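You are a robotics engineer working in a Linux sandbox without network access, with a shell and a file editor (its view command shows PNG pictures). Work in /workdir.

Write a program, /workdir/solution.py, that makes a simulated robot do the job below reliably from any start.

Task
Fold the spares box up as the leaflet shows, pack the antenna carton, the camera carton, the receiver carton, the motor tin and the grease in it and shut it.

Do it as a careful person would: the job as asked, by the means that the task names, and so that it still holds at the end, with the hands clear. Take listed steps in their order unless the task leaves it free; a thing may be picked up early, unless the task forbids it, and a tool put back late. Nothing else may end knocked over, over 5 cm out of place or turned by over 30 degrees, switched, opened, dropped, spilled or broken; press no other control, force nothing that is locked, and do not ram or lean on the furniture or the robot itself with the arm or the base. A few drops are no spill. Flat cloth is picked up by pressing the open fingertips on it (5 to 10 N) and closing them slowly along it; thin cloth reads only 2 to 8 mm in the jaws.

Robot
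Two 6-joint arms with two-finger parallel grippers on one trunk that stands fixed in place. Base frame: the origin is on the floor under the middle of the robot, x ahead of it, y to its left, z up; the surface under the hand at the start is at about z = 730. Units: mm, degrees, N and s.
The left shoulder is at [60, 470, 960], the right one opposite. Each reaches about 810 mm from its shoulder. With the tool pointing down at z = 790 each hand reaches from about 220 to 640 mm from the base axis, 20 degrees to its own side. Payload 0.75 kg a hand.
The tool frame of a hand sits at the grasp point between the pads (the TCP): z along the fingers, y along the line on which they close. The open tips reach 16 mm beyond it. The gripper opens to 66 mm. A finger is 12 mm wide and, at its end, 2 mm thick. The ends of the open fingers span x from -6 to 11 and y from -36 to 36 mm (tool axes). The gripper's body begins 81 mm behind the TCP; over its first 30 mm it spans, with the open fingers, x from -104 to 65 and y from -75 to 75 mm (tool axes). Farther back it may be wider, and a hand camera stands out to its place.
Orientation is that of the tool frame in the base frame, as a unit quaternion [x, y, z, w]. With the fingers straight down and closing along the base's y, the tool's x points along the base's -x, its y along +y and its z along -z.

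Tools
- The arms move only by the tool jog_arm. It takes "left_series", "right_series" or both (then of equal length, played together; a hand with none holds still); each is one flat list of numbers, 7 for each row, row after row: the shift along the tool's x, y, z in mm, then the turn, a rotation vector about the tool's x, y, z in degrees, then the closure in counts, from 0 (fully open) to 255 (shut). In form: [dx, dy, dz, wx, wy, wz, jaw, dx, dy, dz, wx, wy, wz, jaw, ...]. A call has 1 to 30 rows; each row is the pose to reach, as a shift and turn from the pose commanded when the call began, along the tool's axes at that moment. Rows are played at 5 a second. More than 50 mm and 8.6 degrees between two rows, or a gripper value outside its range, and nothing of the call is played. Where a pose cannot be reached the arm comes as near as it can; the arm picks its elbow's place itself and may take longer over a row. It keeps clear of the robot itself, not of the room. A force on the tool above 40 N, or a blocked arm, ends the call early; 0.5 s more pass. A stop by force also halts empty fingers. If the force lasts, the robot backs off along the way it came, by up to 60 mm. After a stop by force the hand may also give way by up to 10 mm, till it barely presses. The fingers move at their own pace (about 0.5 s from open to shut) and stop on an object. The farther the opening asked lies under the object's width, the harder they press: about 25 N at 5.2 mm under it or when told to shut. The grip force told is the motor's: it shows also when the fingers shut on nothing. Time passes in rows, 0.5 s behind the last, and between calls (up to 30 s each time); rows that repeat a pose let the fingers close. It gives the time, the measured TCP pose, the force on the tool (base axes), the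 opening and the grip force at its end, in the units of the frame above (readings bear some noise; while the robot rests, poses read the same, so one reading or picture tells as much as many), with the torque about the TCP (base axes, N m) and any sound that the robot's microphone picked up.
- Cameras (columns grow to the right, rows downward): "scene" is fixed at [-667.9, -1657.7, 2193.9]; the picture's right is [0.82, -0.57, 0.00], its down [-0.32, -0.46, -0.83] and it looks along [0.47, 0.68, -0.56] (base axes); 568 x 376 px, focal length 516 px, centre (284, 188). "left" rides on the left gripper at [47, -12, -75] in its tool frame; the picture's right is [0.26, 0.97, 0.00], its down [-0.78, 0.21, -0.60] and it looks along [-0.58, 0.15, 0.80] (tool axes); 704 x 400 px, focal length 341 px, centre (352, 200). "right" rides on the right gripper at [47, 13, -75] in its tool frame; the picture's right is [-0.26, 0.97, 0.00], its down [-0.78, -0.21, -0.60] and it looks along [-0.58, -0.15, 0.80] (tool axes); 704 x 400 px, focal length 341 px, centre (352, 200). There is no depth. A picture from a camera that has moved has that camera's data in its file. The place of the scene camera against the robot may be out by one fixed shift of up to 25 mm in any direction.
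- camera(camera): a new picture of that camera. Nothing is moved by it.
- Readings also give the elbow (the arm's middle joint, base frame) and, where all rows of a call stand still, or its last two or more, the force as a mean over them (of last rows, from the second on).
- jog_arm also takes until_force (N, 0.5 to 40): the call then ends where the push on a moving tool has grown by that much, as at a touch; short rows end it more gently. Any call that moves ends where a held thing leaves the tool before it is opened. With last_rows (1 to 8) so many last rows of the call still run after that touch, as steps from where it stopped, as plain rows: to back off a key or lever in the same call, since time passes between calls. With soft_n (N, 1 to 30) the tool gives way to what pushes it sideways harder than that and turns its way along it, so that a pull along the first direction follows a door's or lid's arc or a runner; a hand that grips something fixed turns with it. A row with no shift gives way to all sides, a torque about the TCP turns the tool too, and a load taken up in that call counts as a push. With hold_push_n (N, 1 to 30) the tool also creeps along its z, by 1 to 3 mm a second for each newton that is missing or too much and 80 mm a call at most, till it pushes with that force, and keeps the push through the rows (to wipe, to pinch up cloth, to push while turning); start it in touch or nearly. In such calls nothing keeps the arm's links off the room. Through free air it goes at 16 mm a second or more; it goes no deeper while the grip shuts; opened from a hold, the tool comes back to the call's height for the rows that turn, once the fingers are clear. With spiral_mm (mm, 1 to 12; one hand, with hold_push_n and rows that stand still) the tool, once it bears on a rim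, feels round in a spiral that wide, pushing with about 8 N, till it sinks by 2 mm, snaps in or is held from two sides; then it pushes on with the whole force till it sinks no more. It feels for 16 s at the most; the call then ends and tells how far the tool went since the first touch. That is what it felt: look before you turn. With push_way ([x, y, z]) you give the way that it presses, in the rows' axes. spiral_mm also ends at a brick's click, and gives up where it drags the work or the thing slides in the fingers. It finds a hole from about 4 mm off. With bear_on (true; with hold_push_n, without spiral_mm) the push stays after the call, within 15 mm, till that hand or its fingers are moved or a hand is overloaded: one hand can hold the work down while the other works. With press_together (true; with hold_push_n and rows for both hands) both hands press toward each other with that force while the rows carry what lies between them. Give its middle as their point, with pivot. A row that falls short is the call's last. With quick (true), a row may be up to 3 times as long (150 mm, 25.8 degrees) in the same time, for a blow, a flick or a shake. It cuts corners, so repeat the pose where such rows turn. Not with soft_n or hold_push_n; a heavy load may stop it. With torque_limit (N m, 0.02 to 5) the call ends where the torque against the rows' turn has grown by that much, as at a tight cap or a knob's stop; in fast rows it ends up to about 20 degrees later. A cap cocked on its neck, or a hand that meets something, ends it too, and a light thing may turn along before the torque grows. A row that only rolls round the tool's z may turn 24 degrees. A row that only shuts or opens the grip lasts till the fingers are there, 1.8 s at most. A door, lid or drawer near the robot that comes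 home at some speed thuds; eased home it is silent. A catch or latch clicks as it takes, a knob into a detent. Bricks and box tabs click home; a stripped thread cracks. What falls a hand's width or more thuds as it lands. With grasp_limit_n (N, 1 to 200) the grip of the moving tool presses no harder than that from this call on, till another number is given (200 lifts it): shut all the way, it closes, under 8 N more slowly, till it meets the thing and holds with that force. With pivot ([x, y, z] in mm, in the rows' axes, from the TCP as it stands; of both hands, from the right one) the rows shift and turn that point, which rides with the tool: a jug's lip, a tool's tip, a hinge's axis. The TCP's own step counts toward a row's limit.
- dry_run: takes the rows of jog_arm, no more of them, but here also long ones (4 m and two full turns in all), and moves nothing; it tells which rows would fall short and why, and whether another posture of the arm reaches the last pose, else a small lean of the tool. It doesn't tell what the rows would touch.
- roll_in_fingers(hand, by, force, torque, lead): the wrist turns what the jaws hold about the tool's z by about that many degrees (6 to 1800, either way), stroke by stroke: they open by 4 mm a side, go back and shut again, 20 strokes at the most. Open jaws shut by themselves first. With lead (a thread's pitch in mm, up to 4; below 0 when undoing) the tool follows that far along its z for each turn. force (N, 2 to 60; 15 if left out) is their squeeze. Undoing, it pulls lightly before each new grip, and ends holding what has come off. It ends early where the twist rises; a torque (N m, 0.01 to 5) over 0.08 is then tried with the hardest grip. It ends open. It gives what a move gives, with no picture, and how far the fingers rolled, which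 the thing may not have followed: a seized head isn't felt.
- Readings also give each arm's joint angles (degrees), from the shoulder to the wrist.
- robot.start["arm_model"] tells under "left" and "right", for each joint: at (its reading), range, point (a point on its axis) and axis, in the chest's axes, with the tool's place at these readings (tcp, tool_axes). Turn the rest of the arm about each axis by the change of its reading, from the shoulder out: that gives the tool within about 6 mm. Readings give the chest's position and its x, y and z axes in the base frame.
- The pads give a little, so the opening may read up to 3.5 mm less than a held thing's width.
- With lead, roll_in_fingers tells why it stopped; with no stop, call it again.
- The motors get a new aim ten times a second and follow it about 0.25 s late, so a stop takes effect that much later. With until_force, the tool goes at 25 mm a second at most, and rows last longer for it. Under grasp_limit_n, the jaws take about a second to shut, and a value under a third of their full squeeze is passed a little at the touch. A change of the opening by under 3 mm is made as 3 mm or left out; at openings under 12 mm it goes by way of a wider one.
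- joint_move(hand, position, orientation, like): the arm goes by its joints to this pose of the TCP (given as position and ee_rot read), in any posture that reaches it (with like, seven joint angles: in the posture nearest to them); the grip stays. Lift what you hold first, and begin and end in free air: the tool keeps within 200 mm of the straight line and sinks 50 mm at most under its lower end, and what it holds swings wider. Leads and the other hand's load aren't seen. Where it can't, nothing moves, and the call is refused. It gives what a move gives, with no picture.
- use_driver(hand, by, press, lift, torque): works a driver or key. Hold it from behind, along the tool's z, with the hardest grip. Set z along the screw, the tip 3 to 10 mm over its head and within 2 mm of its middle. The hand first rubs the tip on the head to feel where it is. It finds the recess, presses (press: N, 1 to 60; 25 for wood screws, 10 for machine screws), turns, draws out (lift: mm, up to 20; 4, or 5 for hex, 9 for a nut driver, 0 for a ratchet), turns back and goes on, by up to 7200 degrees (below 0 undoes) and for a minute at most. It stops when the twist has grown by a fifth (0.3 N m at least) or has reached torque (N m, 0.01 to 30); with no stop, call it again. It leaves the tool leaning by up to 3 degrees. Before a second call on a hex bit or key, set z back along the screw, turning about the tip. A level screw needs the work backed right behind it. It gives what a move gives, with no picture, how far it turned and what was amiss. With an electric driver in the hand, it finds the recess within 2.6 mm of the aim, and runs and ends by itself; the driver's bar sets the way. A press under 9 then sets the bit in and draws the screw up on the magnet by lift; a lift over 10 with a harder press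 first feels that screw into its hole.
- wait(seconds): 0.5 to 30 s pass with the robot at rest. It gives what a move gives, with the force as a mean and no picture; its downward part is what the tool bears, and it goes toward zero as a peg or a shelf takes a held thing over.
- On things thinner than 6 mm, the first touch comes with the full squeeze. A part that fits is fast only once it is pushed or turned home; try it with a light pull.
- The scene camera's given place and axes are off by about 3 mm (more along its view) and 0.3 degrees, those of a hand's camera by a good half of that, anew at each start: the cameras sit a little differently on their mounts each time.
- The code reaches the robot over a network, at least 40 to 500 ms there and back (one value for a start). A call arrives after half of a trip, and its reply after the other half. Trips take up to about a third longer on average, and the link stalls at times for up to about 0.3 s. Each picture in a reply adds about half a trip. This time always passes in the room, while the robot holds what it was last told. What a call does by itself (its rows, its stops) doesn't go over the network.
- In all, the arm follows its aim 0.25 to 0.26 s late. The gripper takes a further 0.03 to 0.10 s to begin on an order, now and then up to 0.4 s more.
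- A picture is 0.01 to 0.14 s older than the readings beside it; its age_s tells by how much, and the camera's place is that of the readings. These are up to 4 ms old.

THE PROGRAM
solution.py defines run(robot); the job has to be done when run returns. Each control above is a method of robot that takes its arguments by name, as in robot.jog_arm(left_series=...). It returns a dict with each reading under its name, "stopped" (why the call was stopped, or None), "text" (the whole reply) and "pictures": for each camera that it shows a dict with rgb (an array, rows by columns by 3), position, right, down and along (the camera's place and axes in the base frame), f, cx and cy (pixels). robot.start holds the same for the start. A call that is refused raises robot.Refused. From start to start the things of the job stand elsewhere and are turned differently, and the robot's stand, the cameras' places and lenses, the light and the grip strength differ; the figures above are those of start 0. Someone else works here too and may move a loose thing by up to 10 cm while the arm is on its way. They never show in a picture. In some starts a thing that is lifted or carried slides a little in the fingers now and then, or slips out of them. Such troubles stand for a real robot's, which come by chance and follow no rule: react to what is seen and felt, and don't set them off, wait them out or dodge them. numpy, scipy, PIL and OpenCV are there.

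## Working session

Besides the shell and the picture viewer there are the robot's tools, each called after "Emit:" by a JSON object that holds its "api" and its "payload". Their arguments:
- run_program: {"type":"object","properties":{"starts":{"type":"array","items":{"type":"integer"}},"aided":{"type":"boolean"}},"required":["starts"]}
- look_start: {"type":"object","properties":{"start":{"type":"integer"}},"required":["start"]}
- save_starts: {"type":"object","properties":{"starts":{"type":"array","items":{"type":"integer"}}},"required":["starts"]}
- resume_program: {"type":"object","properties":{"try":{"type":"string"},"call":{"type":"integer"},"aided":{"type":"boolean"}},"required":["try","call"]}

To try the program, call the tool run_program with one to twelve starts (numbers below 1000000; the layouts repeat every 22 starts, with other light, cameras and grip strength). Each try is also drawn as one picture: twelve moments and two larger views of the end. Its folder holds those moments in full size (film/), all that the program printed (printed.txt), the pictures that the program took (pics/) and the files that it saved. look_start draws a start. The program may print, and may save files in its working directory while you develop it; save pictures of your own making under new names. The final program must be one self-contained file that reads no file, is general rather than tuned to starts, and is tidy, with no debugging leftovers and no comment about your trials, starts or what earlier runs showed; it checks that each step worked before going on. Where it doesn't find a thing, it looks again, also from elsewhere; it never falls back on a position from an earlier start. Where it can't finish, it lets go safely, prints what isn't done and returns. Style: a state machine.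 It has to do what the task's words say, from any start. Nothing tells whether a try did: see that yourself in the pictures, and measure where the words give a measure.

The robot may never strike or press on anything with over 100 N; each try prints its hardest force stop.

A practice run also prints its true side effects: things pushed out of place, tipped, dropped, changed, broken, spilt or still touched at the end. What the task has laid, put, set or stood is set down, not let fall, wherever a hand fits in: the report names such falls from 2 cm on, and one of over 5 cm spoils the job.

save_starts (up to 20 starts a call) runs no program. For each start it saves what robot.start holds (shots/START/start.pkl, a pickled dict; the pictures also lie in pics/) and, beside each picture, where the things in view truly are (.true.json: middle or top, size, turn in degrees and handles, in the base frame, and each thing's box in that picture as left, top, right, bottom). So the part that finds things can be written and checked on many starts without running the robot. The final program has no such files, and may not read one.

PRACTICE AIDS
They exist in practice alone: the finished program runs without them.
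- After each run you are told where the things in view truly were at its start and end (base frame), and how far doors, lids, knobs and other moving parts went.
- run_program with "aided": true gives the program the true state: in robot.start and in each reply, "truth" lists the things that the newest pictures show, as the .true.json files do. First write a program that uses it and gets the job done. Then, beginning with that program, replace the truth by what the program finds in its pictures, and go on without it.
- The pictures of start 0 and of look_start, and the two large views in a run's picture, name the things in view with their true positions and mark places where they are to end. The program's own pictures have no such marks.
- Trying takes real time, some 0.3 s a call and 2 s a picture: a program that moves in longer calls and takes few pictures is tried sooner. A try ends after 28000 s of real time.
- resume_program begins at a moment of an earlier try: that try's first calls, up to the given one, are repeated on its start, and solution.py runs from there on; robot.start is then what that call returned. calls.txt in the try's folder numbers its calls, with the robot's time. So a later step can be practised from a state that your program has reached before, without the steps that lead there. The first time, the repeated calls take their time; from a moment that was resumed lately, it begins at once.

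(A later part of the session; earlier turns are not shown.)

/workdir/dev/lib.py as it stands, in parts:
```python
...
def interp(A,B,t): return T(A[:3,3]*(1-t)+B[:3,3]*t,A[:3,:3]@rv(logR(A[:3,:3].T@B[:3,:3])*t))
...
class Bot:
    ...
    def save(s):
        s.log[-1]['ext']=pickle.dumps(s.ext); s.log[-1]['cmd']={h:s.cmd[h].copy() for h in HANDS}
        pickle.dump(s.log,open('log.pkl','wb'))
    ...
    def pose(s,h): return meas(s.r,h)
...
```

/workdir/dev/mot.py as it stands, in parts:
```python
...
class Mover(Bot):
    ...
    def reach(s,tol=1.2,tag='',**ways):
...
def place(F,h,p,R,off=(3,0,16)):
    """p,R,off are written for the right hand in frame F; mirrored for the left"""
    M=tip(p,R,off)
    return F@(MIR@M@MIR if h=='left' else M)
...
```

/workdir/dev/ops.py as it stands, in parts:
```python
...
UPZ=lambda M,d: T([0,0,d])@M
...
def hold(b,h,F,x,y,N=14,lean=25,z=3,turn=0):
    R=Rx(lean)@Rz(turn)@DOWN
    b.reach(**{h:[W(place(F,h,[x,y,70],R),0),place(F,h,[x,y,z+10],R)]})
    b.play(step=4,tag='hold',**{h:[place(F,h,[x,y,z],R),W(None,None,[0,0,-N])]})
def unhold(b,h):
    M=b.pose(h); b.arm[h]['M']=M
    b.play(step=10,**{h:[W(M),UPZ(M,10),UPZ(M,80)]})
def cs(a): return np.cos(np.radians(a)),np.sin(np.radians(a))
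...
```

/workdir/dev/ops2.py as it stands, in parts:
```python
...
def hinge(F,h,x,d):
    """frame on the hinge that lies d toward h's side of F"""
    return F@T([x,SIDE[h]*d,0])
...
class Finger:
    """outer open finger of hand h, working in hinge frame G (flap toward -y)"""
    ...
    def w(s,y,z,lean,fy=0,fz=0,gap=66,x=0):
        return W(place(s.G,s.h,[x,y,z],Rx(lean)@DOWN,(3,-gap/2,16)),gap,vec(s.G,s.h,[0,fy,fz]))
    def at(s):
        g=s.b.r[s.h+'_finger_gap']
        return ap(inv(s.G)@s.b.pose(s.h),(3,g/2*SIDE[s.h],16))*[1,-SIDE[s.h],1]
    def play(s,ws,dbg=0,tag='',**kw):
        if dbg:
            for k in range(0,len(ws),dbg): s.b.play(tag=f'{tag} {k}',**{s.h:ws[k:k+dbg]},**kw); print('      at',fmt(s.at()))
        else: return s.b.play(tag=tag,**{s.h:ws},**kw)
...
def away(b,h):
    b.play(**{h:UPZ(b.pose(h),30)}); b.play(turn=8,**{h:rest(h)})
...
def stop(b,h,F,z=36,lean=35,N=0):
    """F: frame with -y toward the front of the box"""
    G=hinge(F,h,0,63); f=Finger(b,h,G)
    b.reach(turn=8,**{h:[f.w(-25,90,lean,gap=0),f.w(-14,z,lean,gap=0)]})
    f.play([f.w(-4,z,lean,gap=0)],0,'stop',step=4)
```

Emit:
{"api": "resume_program", "payload": {"try": "040_start6", "call": 332, "aided": true}}

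```text
start 6: the program ran to its end; ended at 719 s after 36 calls; force stops 2, the hardest at 40 N; side effects: spares box front is still touched; spares box lid is still touched; picture: runs/041_start6/film.png
truly, at the start (base frame, mm): spares box middle [322.0, 60.0, 731.0], turned -90.0 degrees; antenna carton middle [547.0, -234.0, 740.0], turned 53.0 degrees; spares box inside top [324.0, 60.0, 733.0], turned -90.0 degrees; camera carton middle [442.0, 286.0, 740.0], turned 54.0 degrees; receiver carton middle [334.0, 242.0, 739.0], turned 167.0 degrees; motor tin middle [316.0, -153.0, 741.0], turned -92.0 degrees; grease middle [427.0, -118.0, 740.0], turned 28.0 degrees; spares box right side middle [321.0, -49.0, 731.0], turned to 0.0 degrees (shut 90.0, open 0.0); spares box right back ear middle [405.0, -50.0, 731.0], turned to 0.0 degrees (shut 90.0, open 0.0); spares box right front ear middle [235.0, -49.0, 731.0], turned to -0.0 degrees (shut 90.0, open 0.0); spares box left side middle [323.0, 169.0, 731.0], turned to 0.0 degrees (shut 90.0, open 0.0); spares box left back ear middle [406.0, 168.0, 731.0], turned to 0.0 degrees (shut 90.0, open 0.0); spares box right lid wing middle [487.0, -40.0, 731.0], turned to 0.0 degrees (shut 90.0, open 0.0); spares box left front ear middle [236.0, 169.0, 731.0], turned to -0.0 degrees (shut 90.0, open 0.0); spares box back wall middle [406.0, 59.0, 731.0], turned to -0.0 degrees (shut 90.0, open 0.0); spares box left lid wing middle [489.0, 157.0, 731.0], turned to 0.0 degrees (shut 90.0, open 0.0)
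truly, at the end (base frame, mm): spares box middle [334.0, -18.0, 731.0], turned -2.0 degrees; antenna carton middle [547.0, -234.0, 740.0], turned 53.0 degrees; spares box inside top [334.0, -16.0, 733.0], turned -2.0 degrees; camera carton middle [487.0, 301.0, 740.0], turned 53.0 degrees; receiver carton middle [495.0, 382.0, 739.0], turned 166.0 degrees; motor tin middle [440.0, -332.0, 741.0], turned -92.0 degrees; grease middle [509.0, -333.0, 740.0], turned 27.0 degrees; spares box wall top middle [333.0, -76.0, 777.0], turned to 86.4 degrees (shut 90.0, open 0.0); spares box front wall middle [333.0, -80.0, 754.0], turned to 89.6 degrees (shut 90.0, open 0.0); spares box inner wall middle [333.0, -73.0, 755.0], turned to 92.7 degrees (shut 90.0, open 0.0); spares box lid flap middle [334.0, -40.0, 776.0], turned to 62.3 degrees (shut 90.0, open 0.0); spares box lid middle [336.0, 26.0, 773.0], turned to 128.8 degrees (shut 90.0, open 0.0); spares box right lid wing middle [410.0, 17.0, 760.0], turned to 116.8 degrees (shut 90.0, open 0.0); spares box left lid wing middle [261.0, 22.0, 760.0], turned to 116.7 degrees (shut 90.0, open 0.0); spares box back wall middle [337.0, 62.0, 744.0], turned to 34.8 degrees (shut 90.0, open 0.0); spares box right side middle [421.0, -20.0, 754.0], turned to 88.6 degrees (shut 90.0, open 0.0)
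truly, parts that move: spares box right side turns from 90 (shut) to 0 (open) degrees: 0 at the start, 0 to 89.7 on the way, 88.6 at the end; spares box right back ear turns from 90 (shut) to 0 (open) degrees: 0 at the start, 0 to 0 on the way, 0 at the end; spares box right front ear turns from 90 (shut) to 0 (open) degrees: -0 at the start, -0 to -0 on the way, -0 at the end; spares box left side turns from 90 (shut) to 0 (open) degrees: 0 at the start, 0 to 89.3 on the way, 88.7 at the end; spares box left back ear turns from 90 (shut) to 0 (open) degrees: 0 at the start, 0 to 171.3 on the way, 171.3 at the end; spares box right lid wing turns from 90 (shut) to 0 (open) degrees: 0 at the start, 0 to 116.8 on the way, 116.8 at the end; spares box left front ear turns from 90 (shut) to 0 (open) degrees: -0 at the start, -0 to -0 on the way, -0 at the end; spares box back wall turns from 90 (shut) to 0 (open) degrees: -0 at the start, -0.1 to 34.8 on the way, 34.8 at the end
#341 pinch |R e=[1.3 0.2 1.3] F=[1 0 5] g=2 box=[349 -113 731]@84
#342 carry |R e=[-0.3 0.1 1.7] F=[-9 -11 2] g=2 box=[334 -15 732]@87
#343 free |R e=[-1.3 -1.3 -3.7] F=[2 1 -4] g=36
#347 stop |R e=[1.3 0.6 1.5] F=[-3 -4 4] g=0
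#351 touch |L e=[1.8 2.0 -0.4] F=[-5 6 4] g=0 box=[336 -17 732]@88 FLAP=80
#352 raise 0 |L e=[3.6 3.1 2.1] F=[1 5 -4] g=0 box=[338 -19 731]@88 FLAP=67 LID=7 BW=7
      at [3.6 -155.7 33.2]
#353 raise 3 |L e=[5.2 7.3 0.3] F=[-0 5 -4] g=0 box=[338 -19 731]@87 FLAP=66 LID=14 BW=13
      at [5.0 -144.7 62.8]
#354 raise 6 |L e=[5.7 5.8 3.1] F=[1 3 -3] g=0 FLAP=62 LID=35 BW=12
      at [5.7 -121.7 91.8]
#355 raise 9 |L e=[2.9 2.8 3.6] F=[-0 2 -3] g=0 box=[337 -18 731]@88 LID=55 BW=10
      at [2.9 -92.2 111.6]
#356 raise 12 |L e=[3.3 0.7 3.4] F=[-4 4 3] g=0 LID=84 BW=0
      at [3.6 -56.5 114.2]
#357 raise 15 |L e=[4.0 -1.4 8.1] F=[-2 4 8] g=0 LID=101
      at [4.4 -24.5 112.8]
#358 raise 18 |L e=[3.7 -4.3 10.8] F=[-1 1 9] g=0 box=[336 -16 731]@88 LID=117 RW=109 LW=109 LBE=135
      at [4.2 2.4 102.5]
#359 lid 0 |L e=[-5.2 -6.1 3.9] F=[-3 5 4] g=0 box=[328 -15 731]@88 LID=123 RW=112 LW=112 LBE=145
      at [-4.8 12.4 95.7]
#360 lid 2 |L e=[-5.6 -3.4 0.8] F=[-4 6 3] g=0 BW=4 LBE=150
      at [-5.4 18.0 92.7]
#361 lid 4 |L e=[-5.4 -1.7 -1.2] F=[-3 7 4] g=0 LID=126 BW=6 LBE=155
      at [-5.4 24.7 89.2]
#362 lid 6 |L e=[-5.5 -0.6 -2.8] F=[-6 6 3] g=0 LID=128 RW=110 LW=110 BW=8 LBE=159
      at [-5.5 32.1 84.5]
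#363 lid 8 |L e=[-5.7 -0.6 -2.6] F=[-4 6 5] g=0 BW=14 LBE=162
      at [-5.7 40.1 80.0]
#364 lid 10 |L e=[-5.7 -1.8 -2.5] F=[-4 5 7] g=0 box=[328 -14 731]@88 BW=21 LBE=166
      at [-5.6 48.7 73.7]
#365 lid 12 |L e=[-5.2 -0.5 -4.7] F=[-2 4 6] g=0 box=[328 -11 731]@88 BW=30 LBE=171
      at [-5.2 54.7 64.1]
#366 lid 14 |L e=[-3.0 0.1 0.6] F=[-5 9 16] g=0 box=[330 -15 731]@89 RW=113 LW=113 BW=33
      at [-3.0 60.5 60.2]
#367 lid 16 |L e=[1.8 0.2 9.6] F=[-9 15 25] g=0 box=[334 -18 731]@88 WT=88 IW=91 RW=116 LW=116 BW=34 RS=89 LS=89
      at [2.0 64.9 58.7]
#368 cam scene
```

```bash
cd /workdir
cat > solution.py <<'E'
import sys; sys.path.insert(0,'/workdir/dev')
from ops2 import *
def run(robot):
    b=Mover(robot,('041_start6',343))
    try:
        F=b.box()@T(R=Rz(-90))
        hold(b,'right',F,0,5,N=12,lean=10)
        h='left'; G=hinge(F,h,0,62); f=Finger(b,h,G)
        def A(a,r,lean,ft,fr=0):
            c,s_=cs(a); return f.w(-r*c-2*s_,1.5+r*s_-2*c,lean,ft*s_+fr*c,ft*c-fr*s_,0)
        b.reach(**{h:[f.w(-200,60,33,gap=0),f.w(-195,2,33,gap=0)]})
        f.play([f.w(-165,2,33,gap=0),f.w(-160,2,33,3,0,gap=0)],0,'touch',step=6)
        f.play([A(a,np.interp(a,[0,10,50,90],[159,158,158,158]),np.interp(a,[40,90],[33,42]),2,3*(a<12)) for a in np.arange(3,70,4.35)],2,'raise',step=10)
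        f.play([A(a,160,35,0) for a in np.arange(65,20,-5)],0,'back',step=10)
    finally: b.save()
E
```

```text
(no output)
```

Emit:
{"api": "resume_program", "payload": {"try": "041_start6", "call": 343, "aided": true}}

```text
start 6: the program ran to its end; ended at 712 s after 15 calls; force stops 0; side effects: spares box is still touched; picture: runs/042_start6/film.png
truly, at the start (base frame, mm): spares box middle [322.0, 60.0, 731.0], turned -90.0 degrees; antenna carton middle [547.0, -234.0, 740.0], turned 53.0 degrees; spares box inside top [324.0, 60.0, 733.0], turned -90.0 degrees; camera carton middle [442.0, 286.0, 740.0], turned 54.0 degrees; receiver carton middle [334.0, 242.0, 739.0], turned 167.0 degrees; motor tin middle [316.0, -153.0, 741.0], turned -92.0 degrees; grease middle [427.0, -118.0, 740.0], turned 28.0 degrees; spares box right side middle [321.0, -49.0, 731.0], turned to 0.0 degrees (shut 90.0, open 0.0); spares box right back ear middle [405.0, -50.0, 731.0], turned to 0.0 degrees (shut 90.0, open 0.0); spares box right front ear middle [235.0, -49.0, 731.0], turned to -0.0 degrees (shut 90.0, open 0.0); spares box left side middle [323.0, 169.0, 731.0], turned to 0.0 degrees (shut 90.0, open 0.0); spares box left back ear middle [406.0, 168.0, 731.0], turned to 0.0 degrees (shut 90.0, open 0.0); spares box right lid wing middle [487.0, -40.0, 731.0], turned to 0.0 degrees (shut 90.0, open 0.0); spares box left front ear middle [236.0, 169.0, 731.0], turned to -0.0 degrees (shut 90.0, open 0.0); spares box back wall middle [406.0, 59.0, 731.0], turned to -0.0 degrees (shut 90.0, open 0.0); spares box left lid wing middle [489.0, 157.0, 731.0], turned to 0.0 degrees (shut 90.0, open 0.0)
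truly, at the end (base frame, mm): spares box middle [335.0, -14.0, 731.0], turned -3.0 degrees; antenna carton middle [547.0, -234.0, 740.0], turned 53.0 degrees; spares box inside top [335.0, -13.0, 733.0], turned -3.0 degrees; camera carton middle [487.0, 301.0, 740.0], turned 53.0 degrees; receiver carton middle [495.0, 382.0, 739.0], turned 166.0 degrees; motor tin middle [440.0, -332.0, 741.0], turned -92.0 degrees; grease middle [509.0, -333.0, 740.0], turned 27.0 degrees; spares box lid flap middle [346.0, 208.0, 772.0], turned to 62.2 degrees (shut 90.0, open 0.0); spares box inner wall middle [333.0, -69.0, 754.0], turned to 88.5 degrees (shut 90.0, open 0.0); spares box front wall middle [332.0, -76.0, 754.0], turned to 89.3 degrees (shut 90.0, open 0.0); spares box wall top middle [332.0, -73.0, 776.0], turned to 90.6 degrees (shut 90.0, open 0.0); spares box lid middle [343.0, 148.0, 744.0], turned to 9.3 degrees (shut 90.0, open 0.0); spares box right side middle [422.0, -19.0, 754.0], turned to 89.6 degrees (shut 90.0, open 0.0); spares box back wall middle [339.0, 70.0, 732.0], turned to 1.8 degrees (shut 90.0, open 0.0); spares box right back ear middle [400.0, 45.0, 754.0], turned to 80.3 degrees (shut 90.0, open 0.0); spares box left side middle [249.0, -10.0, 754.0], turned to 89.2 degrees (shut 90.0, open 0.0)
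truly, parts that move: spares box right side turns from 90 (shut) to 0 (open) degrees: 0 at the start, 0 to 89.6 on the way, 89.6 at the end; spares box right back ear turns from 90 (shut) to 0 (open) degrees: 0 at the start, 0 to 80.3 on the way, 80.3 at the end; spares box right front ear turns from 90 (shut) to 0 (open) degrees: -0 at the start, -0 to -0 on the way, -0 at the end; spares box left side turns from 90 (shut) to 0 (open) degrees: 0 at the start, 0 to 89.2 on the way, 89.2 at the end; spares box left back ear turns from 90 (shut) to 0 (open) degrees: 0 at the start, 0 to 0 on the way, 0 at the end; spares box right lid wing turns from 90 (shut) to 0 (open) degrees: 0 at the start, 0 to 93.2 on the way, 93.1 at the end; spares box left front ear turns from 90 (shut) to 0 (open) degrees: -0 at the start, -0 to -0 on the way, -0 at the end; spares box back wall turns from 90 (shut) to 0 (open) degrees: -0 at the start, -0 to 17 on the way, 1.8 at the end
#347 hold |R e=[0.3 0.2 -0.9] F=[-3 -6 21] g=0 box=[335 -14 731]@87
#349 touch |L e=[1.5 4.2 -1.1] F=[-5 10 4] g=0 FLAP=81
#350 raise 0 |L e=[1.8 5.0 -0.5] F=[5 5 -6] g=0 FLAP=72 LID=5 BW=4
      at [1.6 -162.2 19.3]
#351 raise 2 |L e=[2.0 3.9 0.5] F=[-1 6 -3] g=0 box=[335 -15 731]@87 FLAP=66 LID=10 BW=9
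      at [1.9 -156.3 43.8]
#352 raise 4 |L e=[1.3 1.9 2.2] F=[-0 2 -6] g=0 FLAP=64 LID=14 BW=16
      at [1.3 -146.2 68.1]
#353 raise 6 |L e=[-0.3 1.2 0.8] F=[1 2 -7] g=0 box=[335 -14 731]@87 LID=23 BW=17
      at [-0.3 -134.0 87.7]
#354 raise 8 |L e=[1.3 1.4 2.5] F=[1 1 -5] g=0 FLAP=71 LID=29
      at [1.3 -120.0 108.5]
#355 raise 10 |L e=[-0.9 1.8 1.5] F=[0 2 -5] g=0 FLAP=73 LID=35
      at [-1.0 -103.1 124.3]
#356 raise 12 |L e=[-3.2 -2.3 2.4] F=[-1 1 -4] g=0 BW=2 FLAP=62 LID=9
      at [-3.2 -79.3 139.2]
#357 raise 14 |L e=[-4.3 -1.7 1.9] F=[-3 4 2] g=0
      at [-4.3 -58.4 149.5]
#358 back |L e=[-2.2 1.1 -0.8] F=[2 -0 3] g=0
```

```bash
cd /workdir; cat >> dev/ops2.py <<'E'
def dirn(a): return np.array([-cs(a)[0],cs(a)[1]])
def pull_back(b,h,G,fl0=62,fl1=40,top=80,dbg=0):
    f=Finger(b,h,G)
    def P(a,fl,rho=13,gap=None,pull=0,ft=0):
        p=np.array([0,1.5])+158*dirn(a)+rho*dirn(a+fl); Fv=pull*dirn(a)+ft*dirn(a+90)
        return W(place(G,h,[0,*p],Rx(90-a-fl)@DOWN),gap,vec(G,h,[0,*Fv]))
    b.reach(**{h:[P(0,fl0,75,34),P(0,fl0,45)]})
    b.play(step=10,tag='pinch',**{h:[P(0,fl0),W(None,0),W(None,0),W(None,0)]})
    f.play([P(top*t,fl0+(fl1-fl0)*t,pull=4,ft=2) for t in np.linspace(0,1,13)[1:]],dbg,'pull',step=15)
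    e=0.57*(top-13)
    b.play(step=15,tag='back',**{h:[P(a,fl0) for a in np.linspace(top-10,e,4)]+[P(e,fl0,gap=24),P(e,fl0,gap=24),P(e,fl0,60)]})
def lidpt(bw,lid,r,off=3.5): return np.array([0,1.5])+45.3*dirn(bw)+r*dirn(bw+lid)-off*dirn(bw+lid+90)
def stroke(b,h,G,K,dbg=0,sub=3,tag='stroke'):
    """rows: bw,lid,r,lean,force"""
    f=Finger(b,h,G); K=np.array(K,float)
    def P(bw,lid,r,lean,ft,off=3.5): return f.w(*lidpt(bw,lid,r,off),lean,*(ft*dirn(bw+lid+90)),0)
    b.reach(**{h:[P(*K[0][:4],0,25)]})
    f.play([P(*(K[i]+(K[i+1]-K[i])*t/sub)) for i in range(len(K)-1) for t in range(i>0,sub+1)],dbg,tag,step=10)
E
cat > solution.py <<'E'
import sys; sys.path.insert(0,'/workdir/dev')
from ops2 import *
def run(robot):
    b=Mover(robot,('041_start6',343))
    try:
        F=b.box()@T(R=Rz(-90))
        hold(b,'right',F,0,10,N=12,lean=20)
        h='left'; G=hinge(F,h,0,62); f=Finger(b,h,G)
        pull_back(b,h,G,dbg=3)
        unhold(b,'right'); away(b,'right')
        F=b.box()@T(R=Rz(-90)); G=hinge(F,h,0,62); f=Finger(b,h,G)
        stop(b,'right',F)
        b.play(turn=8,left=[f.w(-180,190,0,gap=0),f.w(-190,110,50,gap=0),f.w(-150,65,50,gap=0)])
        stroke(b,h,G,[[38,0,88,50,0],[60,5,92,50,2],[88,15,97,45,2],[90,45,101,35,3],[90,65,105,30,3]],dbg=2)
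    finally: b.save()
E
```

```text
(no output)
```

Emit:
{"api": "resume_program", "payload": {"try": "041_start6", "call": 343, "aided": true}}

```text
start 6: the program ran to its end; ended at 733 s after 29 calls; force stops 1, the hardest at 40 N; side effects: spares box is still touched; spares box lid is still touched; spares box flap is still touched; picture: runs/043_start6/film.png
truly, at the start (base frame, mm): spares box middle [322.0, 60.0, 731.0], turned -90.0 degrees; antenna carton middle [547.0, -234.0, 740.0], turned 53.0 degrees; spares box inside top [324.0, 60.0, 733.0], turned -90.0 degrees; camera carton middle [442.0, 286.0, 740.0], turned 54.0 degrees; receiver carton middle [334.0, 242.0, 739.0], turned 167.0 degrees; motor tin middle [316.0, -153.0, 741.0], turned -92.0 degrees; grease middle [427.0, -118.0, 740.0], turned 28.0 degrees; spares box right side middle [321.0, -49.0, 731.0], turned to 0.0 degrees (shut 90.0, open 0.0); spares box right back ear middle [405.0, -50.0, 731.0], turned to 0.0 degrees (shut 90.0, open 0.0); spares box right front ear middle [235.0, -49.0, 731.0], turned to -0.0 degrees (shut 90.0, open 0.0); spares box left side middle [323.0, 169.0, 731.0], turned to 0.0 degrees (shut 90.0, open 0.0); spares box left back ear middle [406.0, 168.0, 731.0], turned to 0.0 degrees (shut 90.0, open 0.0); spares box right lid wing middle [487.0, -40.0, 731.0], turned to 0.0 degrees (shut 90.0, open 0.0); spares box left front ear middle [236.0, 169.0, 731.0], turned to -0.0 degrees (shut 90.0, open 0.0); spares box back wall middle [406.0, 59.0, 731.0], turned to -0.0 degrees (shut 90.0, open 0.0); spares box left lid wing middle [489.0, 157.0, 731.0], turned to 0.0 degrees (shut 90.0, open 0.0)
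truly, at the end (base frame, mm): spares box middle [342.0, -153.0, 754.0], turned -3.0 degrees; antenna carton middle [547.0, -234.0, 740.0], turned 53.0 degrees; spares box inside top [342.0, -152.0, 756.0], turned -3.0 degrees; camera carton middle [487.0, 301.0, 740.0], turned 53.0 degrees; receiver carton middle [495.0, 382.0, 739.0], turned 166.0 degrees; motor tin middle [440.0, -332.0, 741.0], turned -92.0 degrees; grease middle [509.0, -333.0, 740.0], turned 27.0 degrees; spares box back wall middle [345.0, -91.0, 798.0], turned to 57.0 degrees (shut 90.0, open 0.0); spares box lid middle [345.0, -95.0, 876.0], turned to 21.1 degrees (shut 90.0, open 0.0); spares box left back ear middle [283.0, -103.0, 797.0], turned to 86.5 degrees (shut 90.0, open 0.0); spares box right back ear middle [406.0, -109.0, 797.0], turned to 86.5 degrees (shut 90.0, open 0.0); spares box inner wall middle [339.0, -212.0, 756.0], turned to 95.8 degrees (shut 90.0, open 0.0); spares box left side middle [255.0, -157.0, 775.0], turned to 88.7 degrees (shut 90.0, open 0.0); spares box left lid wing middle [262.0, -108.0, 876.0], turned to 91.3 degrees (shut 90.0, open 0.0); spares box right side middle [428.0, -165.0, 775.0], turned to 88.7 degrees (shut 90.0, open 0.0); spares box wall top middle [338.0, -224.0, 775.0], turned to 83.2 degrees (shut 90.0, open 0.0)
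truly, parts that move: spares box right side turns from 90 (shut) to 0 (open) degrees: 0 at the start, 0 to 89.6 on the way, 88.7 at the end; spares box right back ear turns from 90 (shut) to 0 (open) degrees: 0 at the start, 0 to 87.7 on the way, 86.5 at the end; spares box right front ear turns from 90 (shut) to 0 (open) degrees: -0 at the start, -0 to -0 on the way, -0 at the end; spares box left side turns from 90 (shut) to 0 (open) degrees: 0 at the start, 0 to 89.2 on the way, 88.7 at the end; spares box left back ear turns from 90 (shut) to 0 (open) degrees: 0 at the start, 0 to 87.7 on the way, 86.5 at the end; spares box right lid wing turns from 90 (shut) to 0 (open) degrees: 0 at the start, 0 to 93.1 on the way, 93.1 at the end; spares box left front ear turns from 90 (shut) to 0 (open) degrees: -0 at the start, -0 to -0 on the way, -0 at the end; spares box back wall turns from 90 (shut) to 0 (open) degrees: -0 at the start, -0 to 69.4 on the way, 57 at the end
#347 hold |R e=[1.2 0.1 -0.6] F=[-7 -8 21] g=0 box=[334 -15 731]@87
#349 pinch |L e=[2.4 2.3 -1.1] F=[-0 4 3] g=2 box=[335 -15 731]@87
#350 pull 0 |L e=[-0.5 0.2 0.4] F=[1 -5 -9] g=2 box=[335 -14 731]@87 FLAP=53 LID=8 BW=15
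      at [-0.4 -152.4 68.3]
#351 pull 3 |L e=[-3.4 -1.4 -1.5] F=[-5 2 -7] g=2 box=[335 -12 732]@88 tilt=1 FLAP=43 IW=90 WT=89 LID=27 BW=21
      at [-3.3 -120.0 114.6]
#352 pull 6 |L e=[-2.8 -0.8 -1.5] F=[-5 6 -9] g=2 box=[336 -11 732]@87 tilt=1 FLAP=39 IW=96 WT=83 BW=48 LID=19 RBE=85 RS=89 LBE=85
      at [-2.6 -75.4 149.6]
#353 pull 9 |L e=[-1.5 0.1 -3.8] F=[-7 16 -10] g=2 FLAP=34 BW=69 RBE=88 LID=16 LBE=88
      at [-1.4 -21.8 165.0]
#354 back |L e=[0.0 0.0 0.0] F=[10 -16 3] g=2 STOPPED stopped in row 3 (right hand): the force on the tool passed its limit  box=[339 -15 731]@87 FLAP=43 BW=58 RBE=87 LID=24 LBE=87
#355  |R e=[0.0 0.0 0.0] F=[0 -0 1] g=0 STOPPED stopped in row 1 (left hand): the arm was blocked (arm near the other  BW=56 LID=27
#356  |R e=[0.0 0.0 0.0] F=[1 2 0] g=0 !!right hand out of reach, approached as far as the arm can: row 1 (row 1: the arm would meet the other arm; short by 20.0 mm and 1.0 degrees)
#361 stop |R e=[3.0 -0.3 2.2] F=[-4 -4 2] g=0 box=[338 -51 737]@87 tilt=5 FLAP=58 LID=18 LS=89
#366 stroke 0 |L e=[1.7 0.5 2.0] F=[-0 0 -5] g=0 box=[338 -51 735]@87 tilt=3 BW=34
      at [1.8 -96.0 98.5]
#367 stroke 2 |L e=[0.8 -0.9 2.6] F=[1 1 -4] g=0 box=[338 -47 741]@87 tilt=9 BW=44
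      at [1.0 -63.8 125.2]
#368 stroke 4 |L e=[0.6 -1.0 2.6] F=[-6 6 1] g=0 box=[339 -40 778]@87 tilt=40 LID=16 BW=42 LBE=84 RBE=85
      at [0.8 -10.8 143.8]
#369 stroke 6 |L e=[-1.8 -1.6 0.6] F=[-5 6 2] g=0 box=[342 -77 777]@88 tilt=49 BW=36 LID=14 RBE=84
      at [-1.6 36.9 138.8]
#370 stroke 8 |L e=[1.6 1.6 -1.3] F=[-6 9 2] g=0 box=[344 -117 768]@88 tilt=37 BW=46 RBE=85
      at [1.6 67.1 119.3]
#371 stroke 10 |L e=[4.1 4.1 -3.5] F=[-6 11 2] g=0 box=[344 -136 758]@87 tilt=26 BW=59 LID=13 LBE=87 RBE=87
      at [4.0 81.9 100.6]
#372 stroke 12 |L e=[2.2 2.5 -4.2] F=[-6 10 2] g=0 box=[342 -153 754]@87 tilt=21 BW=57 LID=21
      at [2.3 90.9 90.0]
```

```bash
cd /workdir
cat >> dev/ops2.py <<'E'
def hem_pinch(b,h,F,lean=4,z=14,N=6):
    G=hinge(F,h,0,57.7); P=lambda z:place(G,h,[0,0,z],Rx(lean)@DOWN)
    b.reach(turn=8,**{h:[W(P(90),40),P(55)]})
    b.play(step=10,tag='hem pinch',**{h:[W(P(z)),W(None,0),W(None,0),W(None,0),W(None,0,[0,0,-N])]})
def hem_free(b,h):
    M=b.pose(h); b.arm[h]['M']=M
    b.play(step=12,**{h:[W(M,36),W(M,36),UPZ(M,70)]})
def fork(b,h,G,K,dbg=0,sub=3,tag='fork',off=1.5):
    """rows: bw,lid,r,lean,force,pull,gap"""
    f=Finger(b,h,G); K=np.array(K,float)
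    def P(bw,lid,r,lean,ft,pull,gap): return f.w(*lidpt(bw,lid,r,off),lean,*(ft*dirn(bw+lid+90)+pull*dirn(bw+lid)),gap)
    f.play([P(*(K[i]+(K[i+1]-K[i])*t/sub)) for i in range(len(K)-1) for t in range(i>0,sub+1)],dbg,tag,step=12)
def corner_hold(b,h,F,N=15):
    f=Finger(b,h,hinge(F,h,0,63))
    b.reach(turn=8,**{h:[f.w(-25,90,45,gap=36),f.w(-10,34,45,gap=36)]})
    f.play([f.w(-1,34,45,gap=36),f.w(-1,39,45,0,0,gap=24),f.w(-1,40,45,0,0,gap=12),f.w(-1,40,45,0,-N,gap=12),f.w(-1,40,45,0,-N,gap=12)],0,'corner',step=4)
    print('    at',fmt(f.at()))
E
cat > solution.py <<'E'
import sys; sys.path.insert(0,'/workdir/dev')
from ops2 import *
def run(robot):
    b=Mover(robot,('041_start6',343))
    try:
        F=b.box()@T(R=Rz(-90))
        hem_pinch(b,'right',F)
        F=b.box()@T(R=Rz(-90))
        h='left'; G=hinge(F,h,0,62); f=Finger(b,h,G)
        b.reach(turn=8,**{h:[f.w(-200,60,48),f.w(-190,3,48)]})
        f.play([f.w(-175,0,48,0,-1),f.w(-160,0,48,2,-1),f.w(-160,0,48,5,0)],0,'touch',step=6)
        fork(b,h,G,[[0,0,114,48,0,-5,66],[10,0,113,52,2,-4,66],[30,0,112,60,2,-2,66]],dbg=3)
        f.play([f.w(-150,75,60),f.w(-175,60,60),f.w(-175,8,52),f.w(-130,4,52)],0,'drop',step=12)
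        fork(b,h,G,[[3,0,85,52,0,0,66],[20,0,87,64,2,0,66],[55,0,91,68,2,0,66],[88,0,95,62,2,0,66],[92,10,97,60,3,0,66]],dbg=2)
        fork(b,h,G,[[85,0,95,62,0,0,66],[30,0,95,66,0,0,66],[25,0,135,60,0,0,66]],tag='back')
    finally: b.save()
E
```

```text
(no output)
```

Emit:
{"api": "resume_program", "payload": {"try": "041_start6", "call": 343, "aided": true}}

```text
start 6: the program ran to its end; ended at 720 s after 18 calls; force stops 1, the hardest at 40 N; side effects: spares box front is still touched; spares box inner is still touched; picture: runs/044_start6/film.png
truly, at the start (base frame, mm): spares box middle [322.0, 60.0, 731.0], turned -90.0 degrees; antenna carton middle [547.0, -234.0, 740.0], turned 53.0 degrees; spares box inside top [324.0, 60.0, 733.0], turned -90.0 degrees; camera carton middle [442.0, 286.0, 740.0], turned 54.0 degrees; receiver carton middle [334.0, 242.0, 739.0], turned 167.0 degrees; motor tin middle [316.0, -153.0, 741.0], turned -92.0 degrees; grease middle [427.0, -118.0, 740.0], turned 28.0 degrees; spares box right side middle [321.0, -49.0, 731.0], turned to 0.0 degrees (shut 90.0, open 0.0); spares box right back ear middle [405.0, -50.0, 731.0], turned to 0.0 degrees (shut 90.0, open 0.0); spares box right front ear middle [235.0, -49.0, 731.0], turned to -0.0 degrees (shut 90.0, open 0.0); spares box left side middle [323.0, 169.0, 731.0], turned to 0.0 degrees (shut 90.0, open 0.0); spares box left back ear middle [406.0, 168.0, 731.0], turned to 0.0 degrees (shut 90.0, open 0.0); spares box right lid wing middle [487.0, -40.0, 731.0], turned to 0.0 degrees (shut 90.0, open 0.0); spares box left front ear middle [236.0, 169.0, 731.0], turned to -0.0 degrees (shut 90.0, open 0.0); spares box back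 wall middle [406.0, 59.0, 731.0], turned to -0.0 degrees (shut 90.0, open 0.0); spares box left lid wing middle [489.0, 157.0, 731.0], turned to 0.0 degrees (shut 90.0, open 0.0)
truly, at the end (base frame, mm): spares box middle [341.0, -15.0, 736.0], turned -6.0 degrees; antenna carton middle [547.0, -234.0, 740.0], turned 53.0 degrees; spares box inside top [341.0, -14.0, 737.0], turned -6.0 degrees; camera carton middle [487.0, 301.0, 740.0], turned 53.0 degrees; receiver carton middle [495.0, 382.0, 739.0], turned 166.0 degrees; motor tin middle [440.0, -332.0, 741.0], turned -92.0 degrees; grease middle [509.0, -333.0, 740.0], turned 27.0 degrees; spares box inner wall middle [335.0, -72.0, 755.0], turned to 92.7 degrees (shut 90.0, open 0.0); spares box front wall middle [335.0, -78.0, 754.0], turned to 89.5 degrees (shut 90.0, open 0.0); spares box wall top middle [335.0, -76.0, 777.0], turned to 87.9 degrees (shut 90.0, open 0.0); spares box lid flap middle [360.0, 167.0, 843.0], turned to 59.7 degrees (shut 90.0, open 0.0); spares box lid middle [356.0, 131.0, 786.0], turned to 35.1 degrees (shut 90.0, open 0.0); spares box right side middle [427.0, -26.0, 758.0], turned to 89.6 degrees (shut 90.0, open 0.0); spares box left side middle [255.0, -8.0, 758.0], turned to 89.2 degrees (shut 90.0, open 0.0); spares box left lid wing middle [274.0, 129.0, 800.0], turned to 91.6 degrees (shut 90.0, open 0.0); spares box right lid wing middle [436.0, 113.0, 800.0], turned to 93.3 degrees (shut 90.0, open 0.0)
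truly, parts that move: spares box right side turns from 90 (shut) to 0 (open) degrees: 0 at the start, 0 to 89.6 on the way, 89.6 at the end; spares box right back ear turns from 90 (shut) to 0 (open) degrees: 0 at the start, 0 to 111.3 on the way, 111.3 at the end; spares box right front ear turns from 90 (shut) to 0 (open) degrees: -0 at the start, -0 to -0 on the way, -0 at the end; spares box left side turns from 90 (shut) to 0 (open) degrees: 0 at the start, 0 to 89.3 on the way, 89.2 at the end; spares box left back ear turns from 90 (shut) to 0 (open) degrees: 0 at the start, 0 to 77.1 on the way, 77 at the end; spares box right lid wing turns from 90 (shut) to 0 (open) degrees: 0 at the start, 0 to 93.3 on the way, 93.3 at the end; spares box left front ear turns from 90 (shut) to 0 (open) degrees: -0 at the start, -0 to -0 on the way, -0 at the end; spares box back wall turns from 90 (shut) to 0 (open) degrees: -0 at the start, -1.1 to 3.2 on the way, 3.2 at the end
#347 hem pinch |R e=[1.7 0.9 1.6] F=[-2 -1 11] g=9 box=[337 -14 734]@85 tilt=3 WT=91 BW=-1
#349 touch |L e=[0.0 0.0 0.0] F=[2 -3 0] g=65 STOPPED stopped in row 7 (left hand): the force on the tool passed its limit a
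#350 fork 0 |L e=[-6.3 -4.3 -0.5] F=[5 -3 -6] g=66 box=[337 -14 735]@85 tilt=3 LID=2
      at [-6.1 -152.8 18.1]
#351 fork 3 |L e=[-5.0 -1.9 -0.6] F=[5 -3 -6] g=66 box=[338 -14 737]@85 tilt=5 LID=8
      at [-5.2 -143.0 62.2]
#352 fork 6 |L e=[-4.2 -0.3 -0.9] F=[6 -2 -8] g=66 box=[338 -14 738]@85 tilt=6 LID=10
      at [-4.7 -136.4 78.1]
#353 drop |L e=[-0.1 3.7 -1.9] F=[-4 3 3] g=66 box=[338 -14 736]@84 tilt=4 IW=90 LID=0 BW=0
#354 fork 0 |L e=[-1.5 1.8 -1.6] F=[4 -2 -7] g=66 LID=2 BW=3
      at [-2.0 -131.5 18.4]
#355 fork 2 |L e=[-2.4 0.5 0.5] F=[5 -2 -6] g=66 box=[338 -14 737]@85 tilt=5 LID=6
      at [-2.5 -125.3 46.0]
#356 fork 4 |L e=[0.5 1.9 -0.5] F=[2 2 -6] g=66 box=[340 -14 739]@84 tilt=7 LID=23
      at [0.1 -101.3 92.6]
#357 fork 6 |L e=[-0.4 2.6 -2.0] F=[-0 2 -5] g=66 box=[340 -13 740]@85 tilt=8 LID=55
      at [-0.9 -60.2 124.8]
#358 fork 8 |L e=[-1.4 2.0 -3.0] F=[-5 6 2] g=66 box=[340 -14 738]@84 tilt=6 IW=92 WT=89 LID=86
      at [-1.9 -8.6 138.8]
#359 fork 10 |L e=[1.4 4.6 -3.9] F=[-5 9 3] g=66 box=[342 -15 738]@84 tilt=6 LID=89
      at [0.7 6.2 138.8]
#360 fork 12 |L e=[2.0 4.6 -2.8] F=[-6 10 4] g=66 box=[343 -16 738]@84 tilt=6 LID=87 RBE=111
      at [1.3 15.1 139.3]
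#361 back |L e=[-2.2 2.7 -2.5] F=[6 -2 -5] g=66 box=[341 -15 736]@84 tilt=4 FLAP=60 LID=35
```

```bash
cd /workdir; ls; ls dev; ls runs | tail -5
```

```text
dev
pics
runs
shots
solution.py
start0
__pycache__
clear.py
ident.py
kin.py
lib.py
mont.py
mot.py
ops.py
ops2.py
scenes0.png
scenes1.png
scenes2.png
scenes3.png
stiff.py
summ.py
v.png
v.py
v2.png
vis0.py
040_start6
041_start6
042_start6
043_start6
044_start6
```

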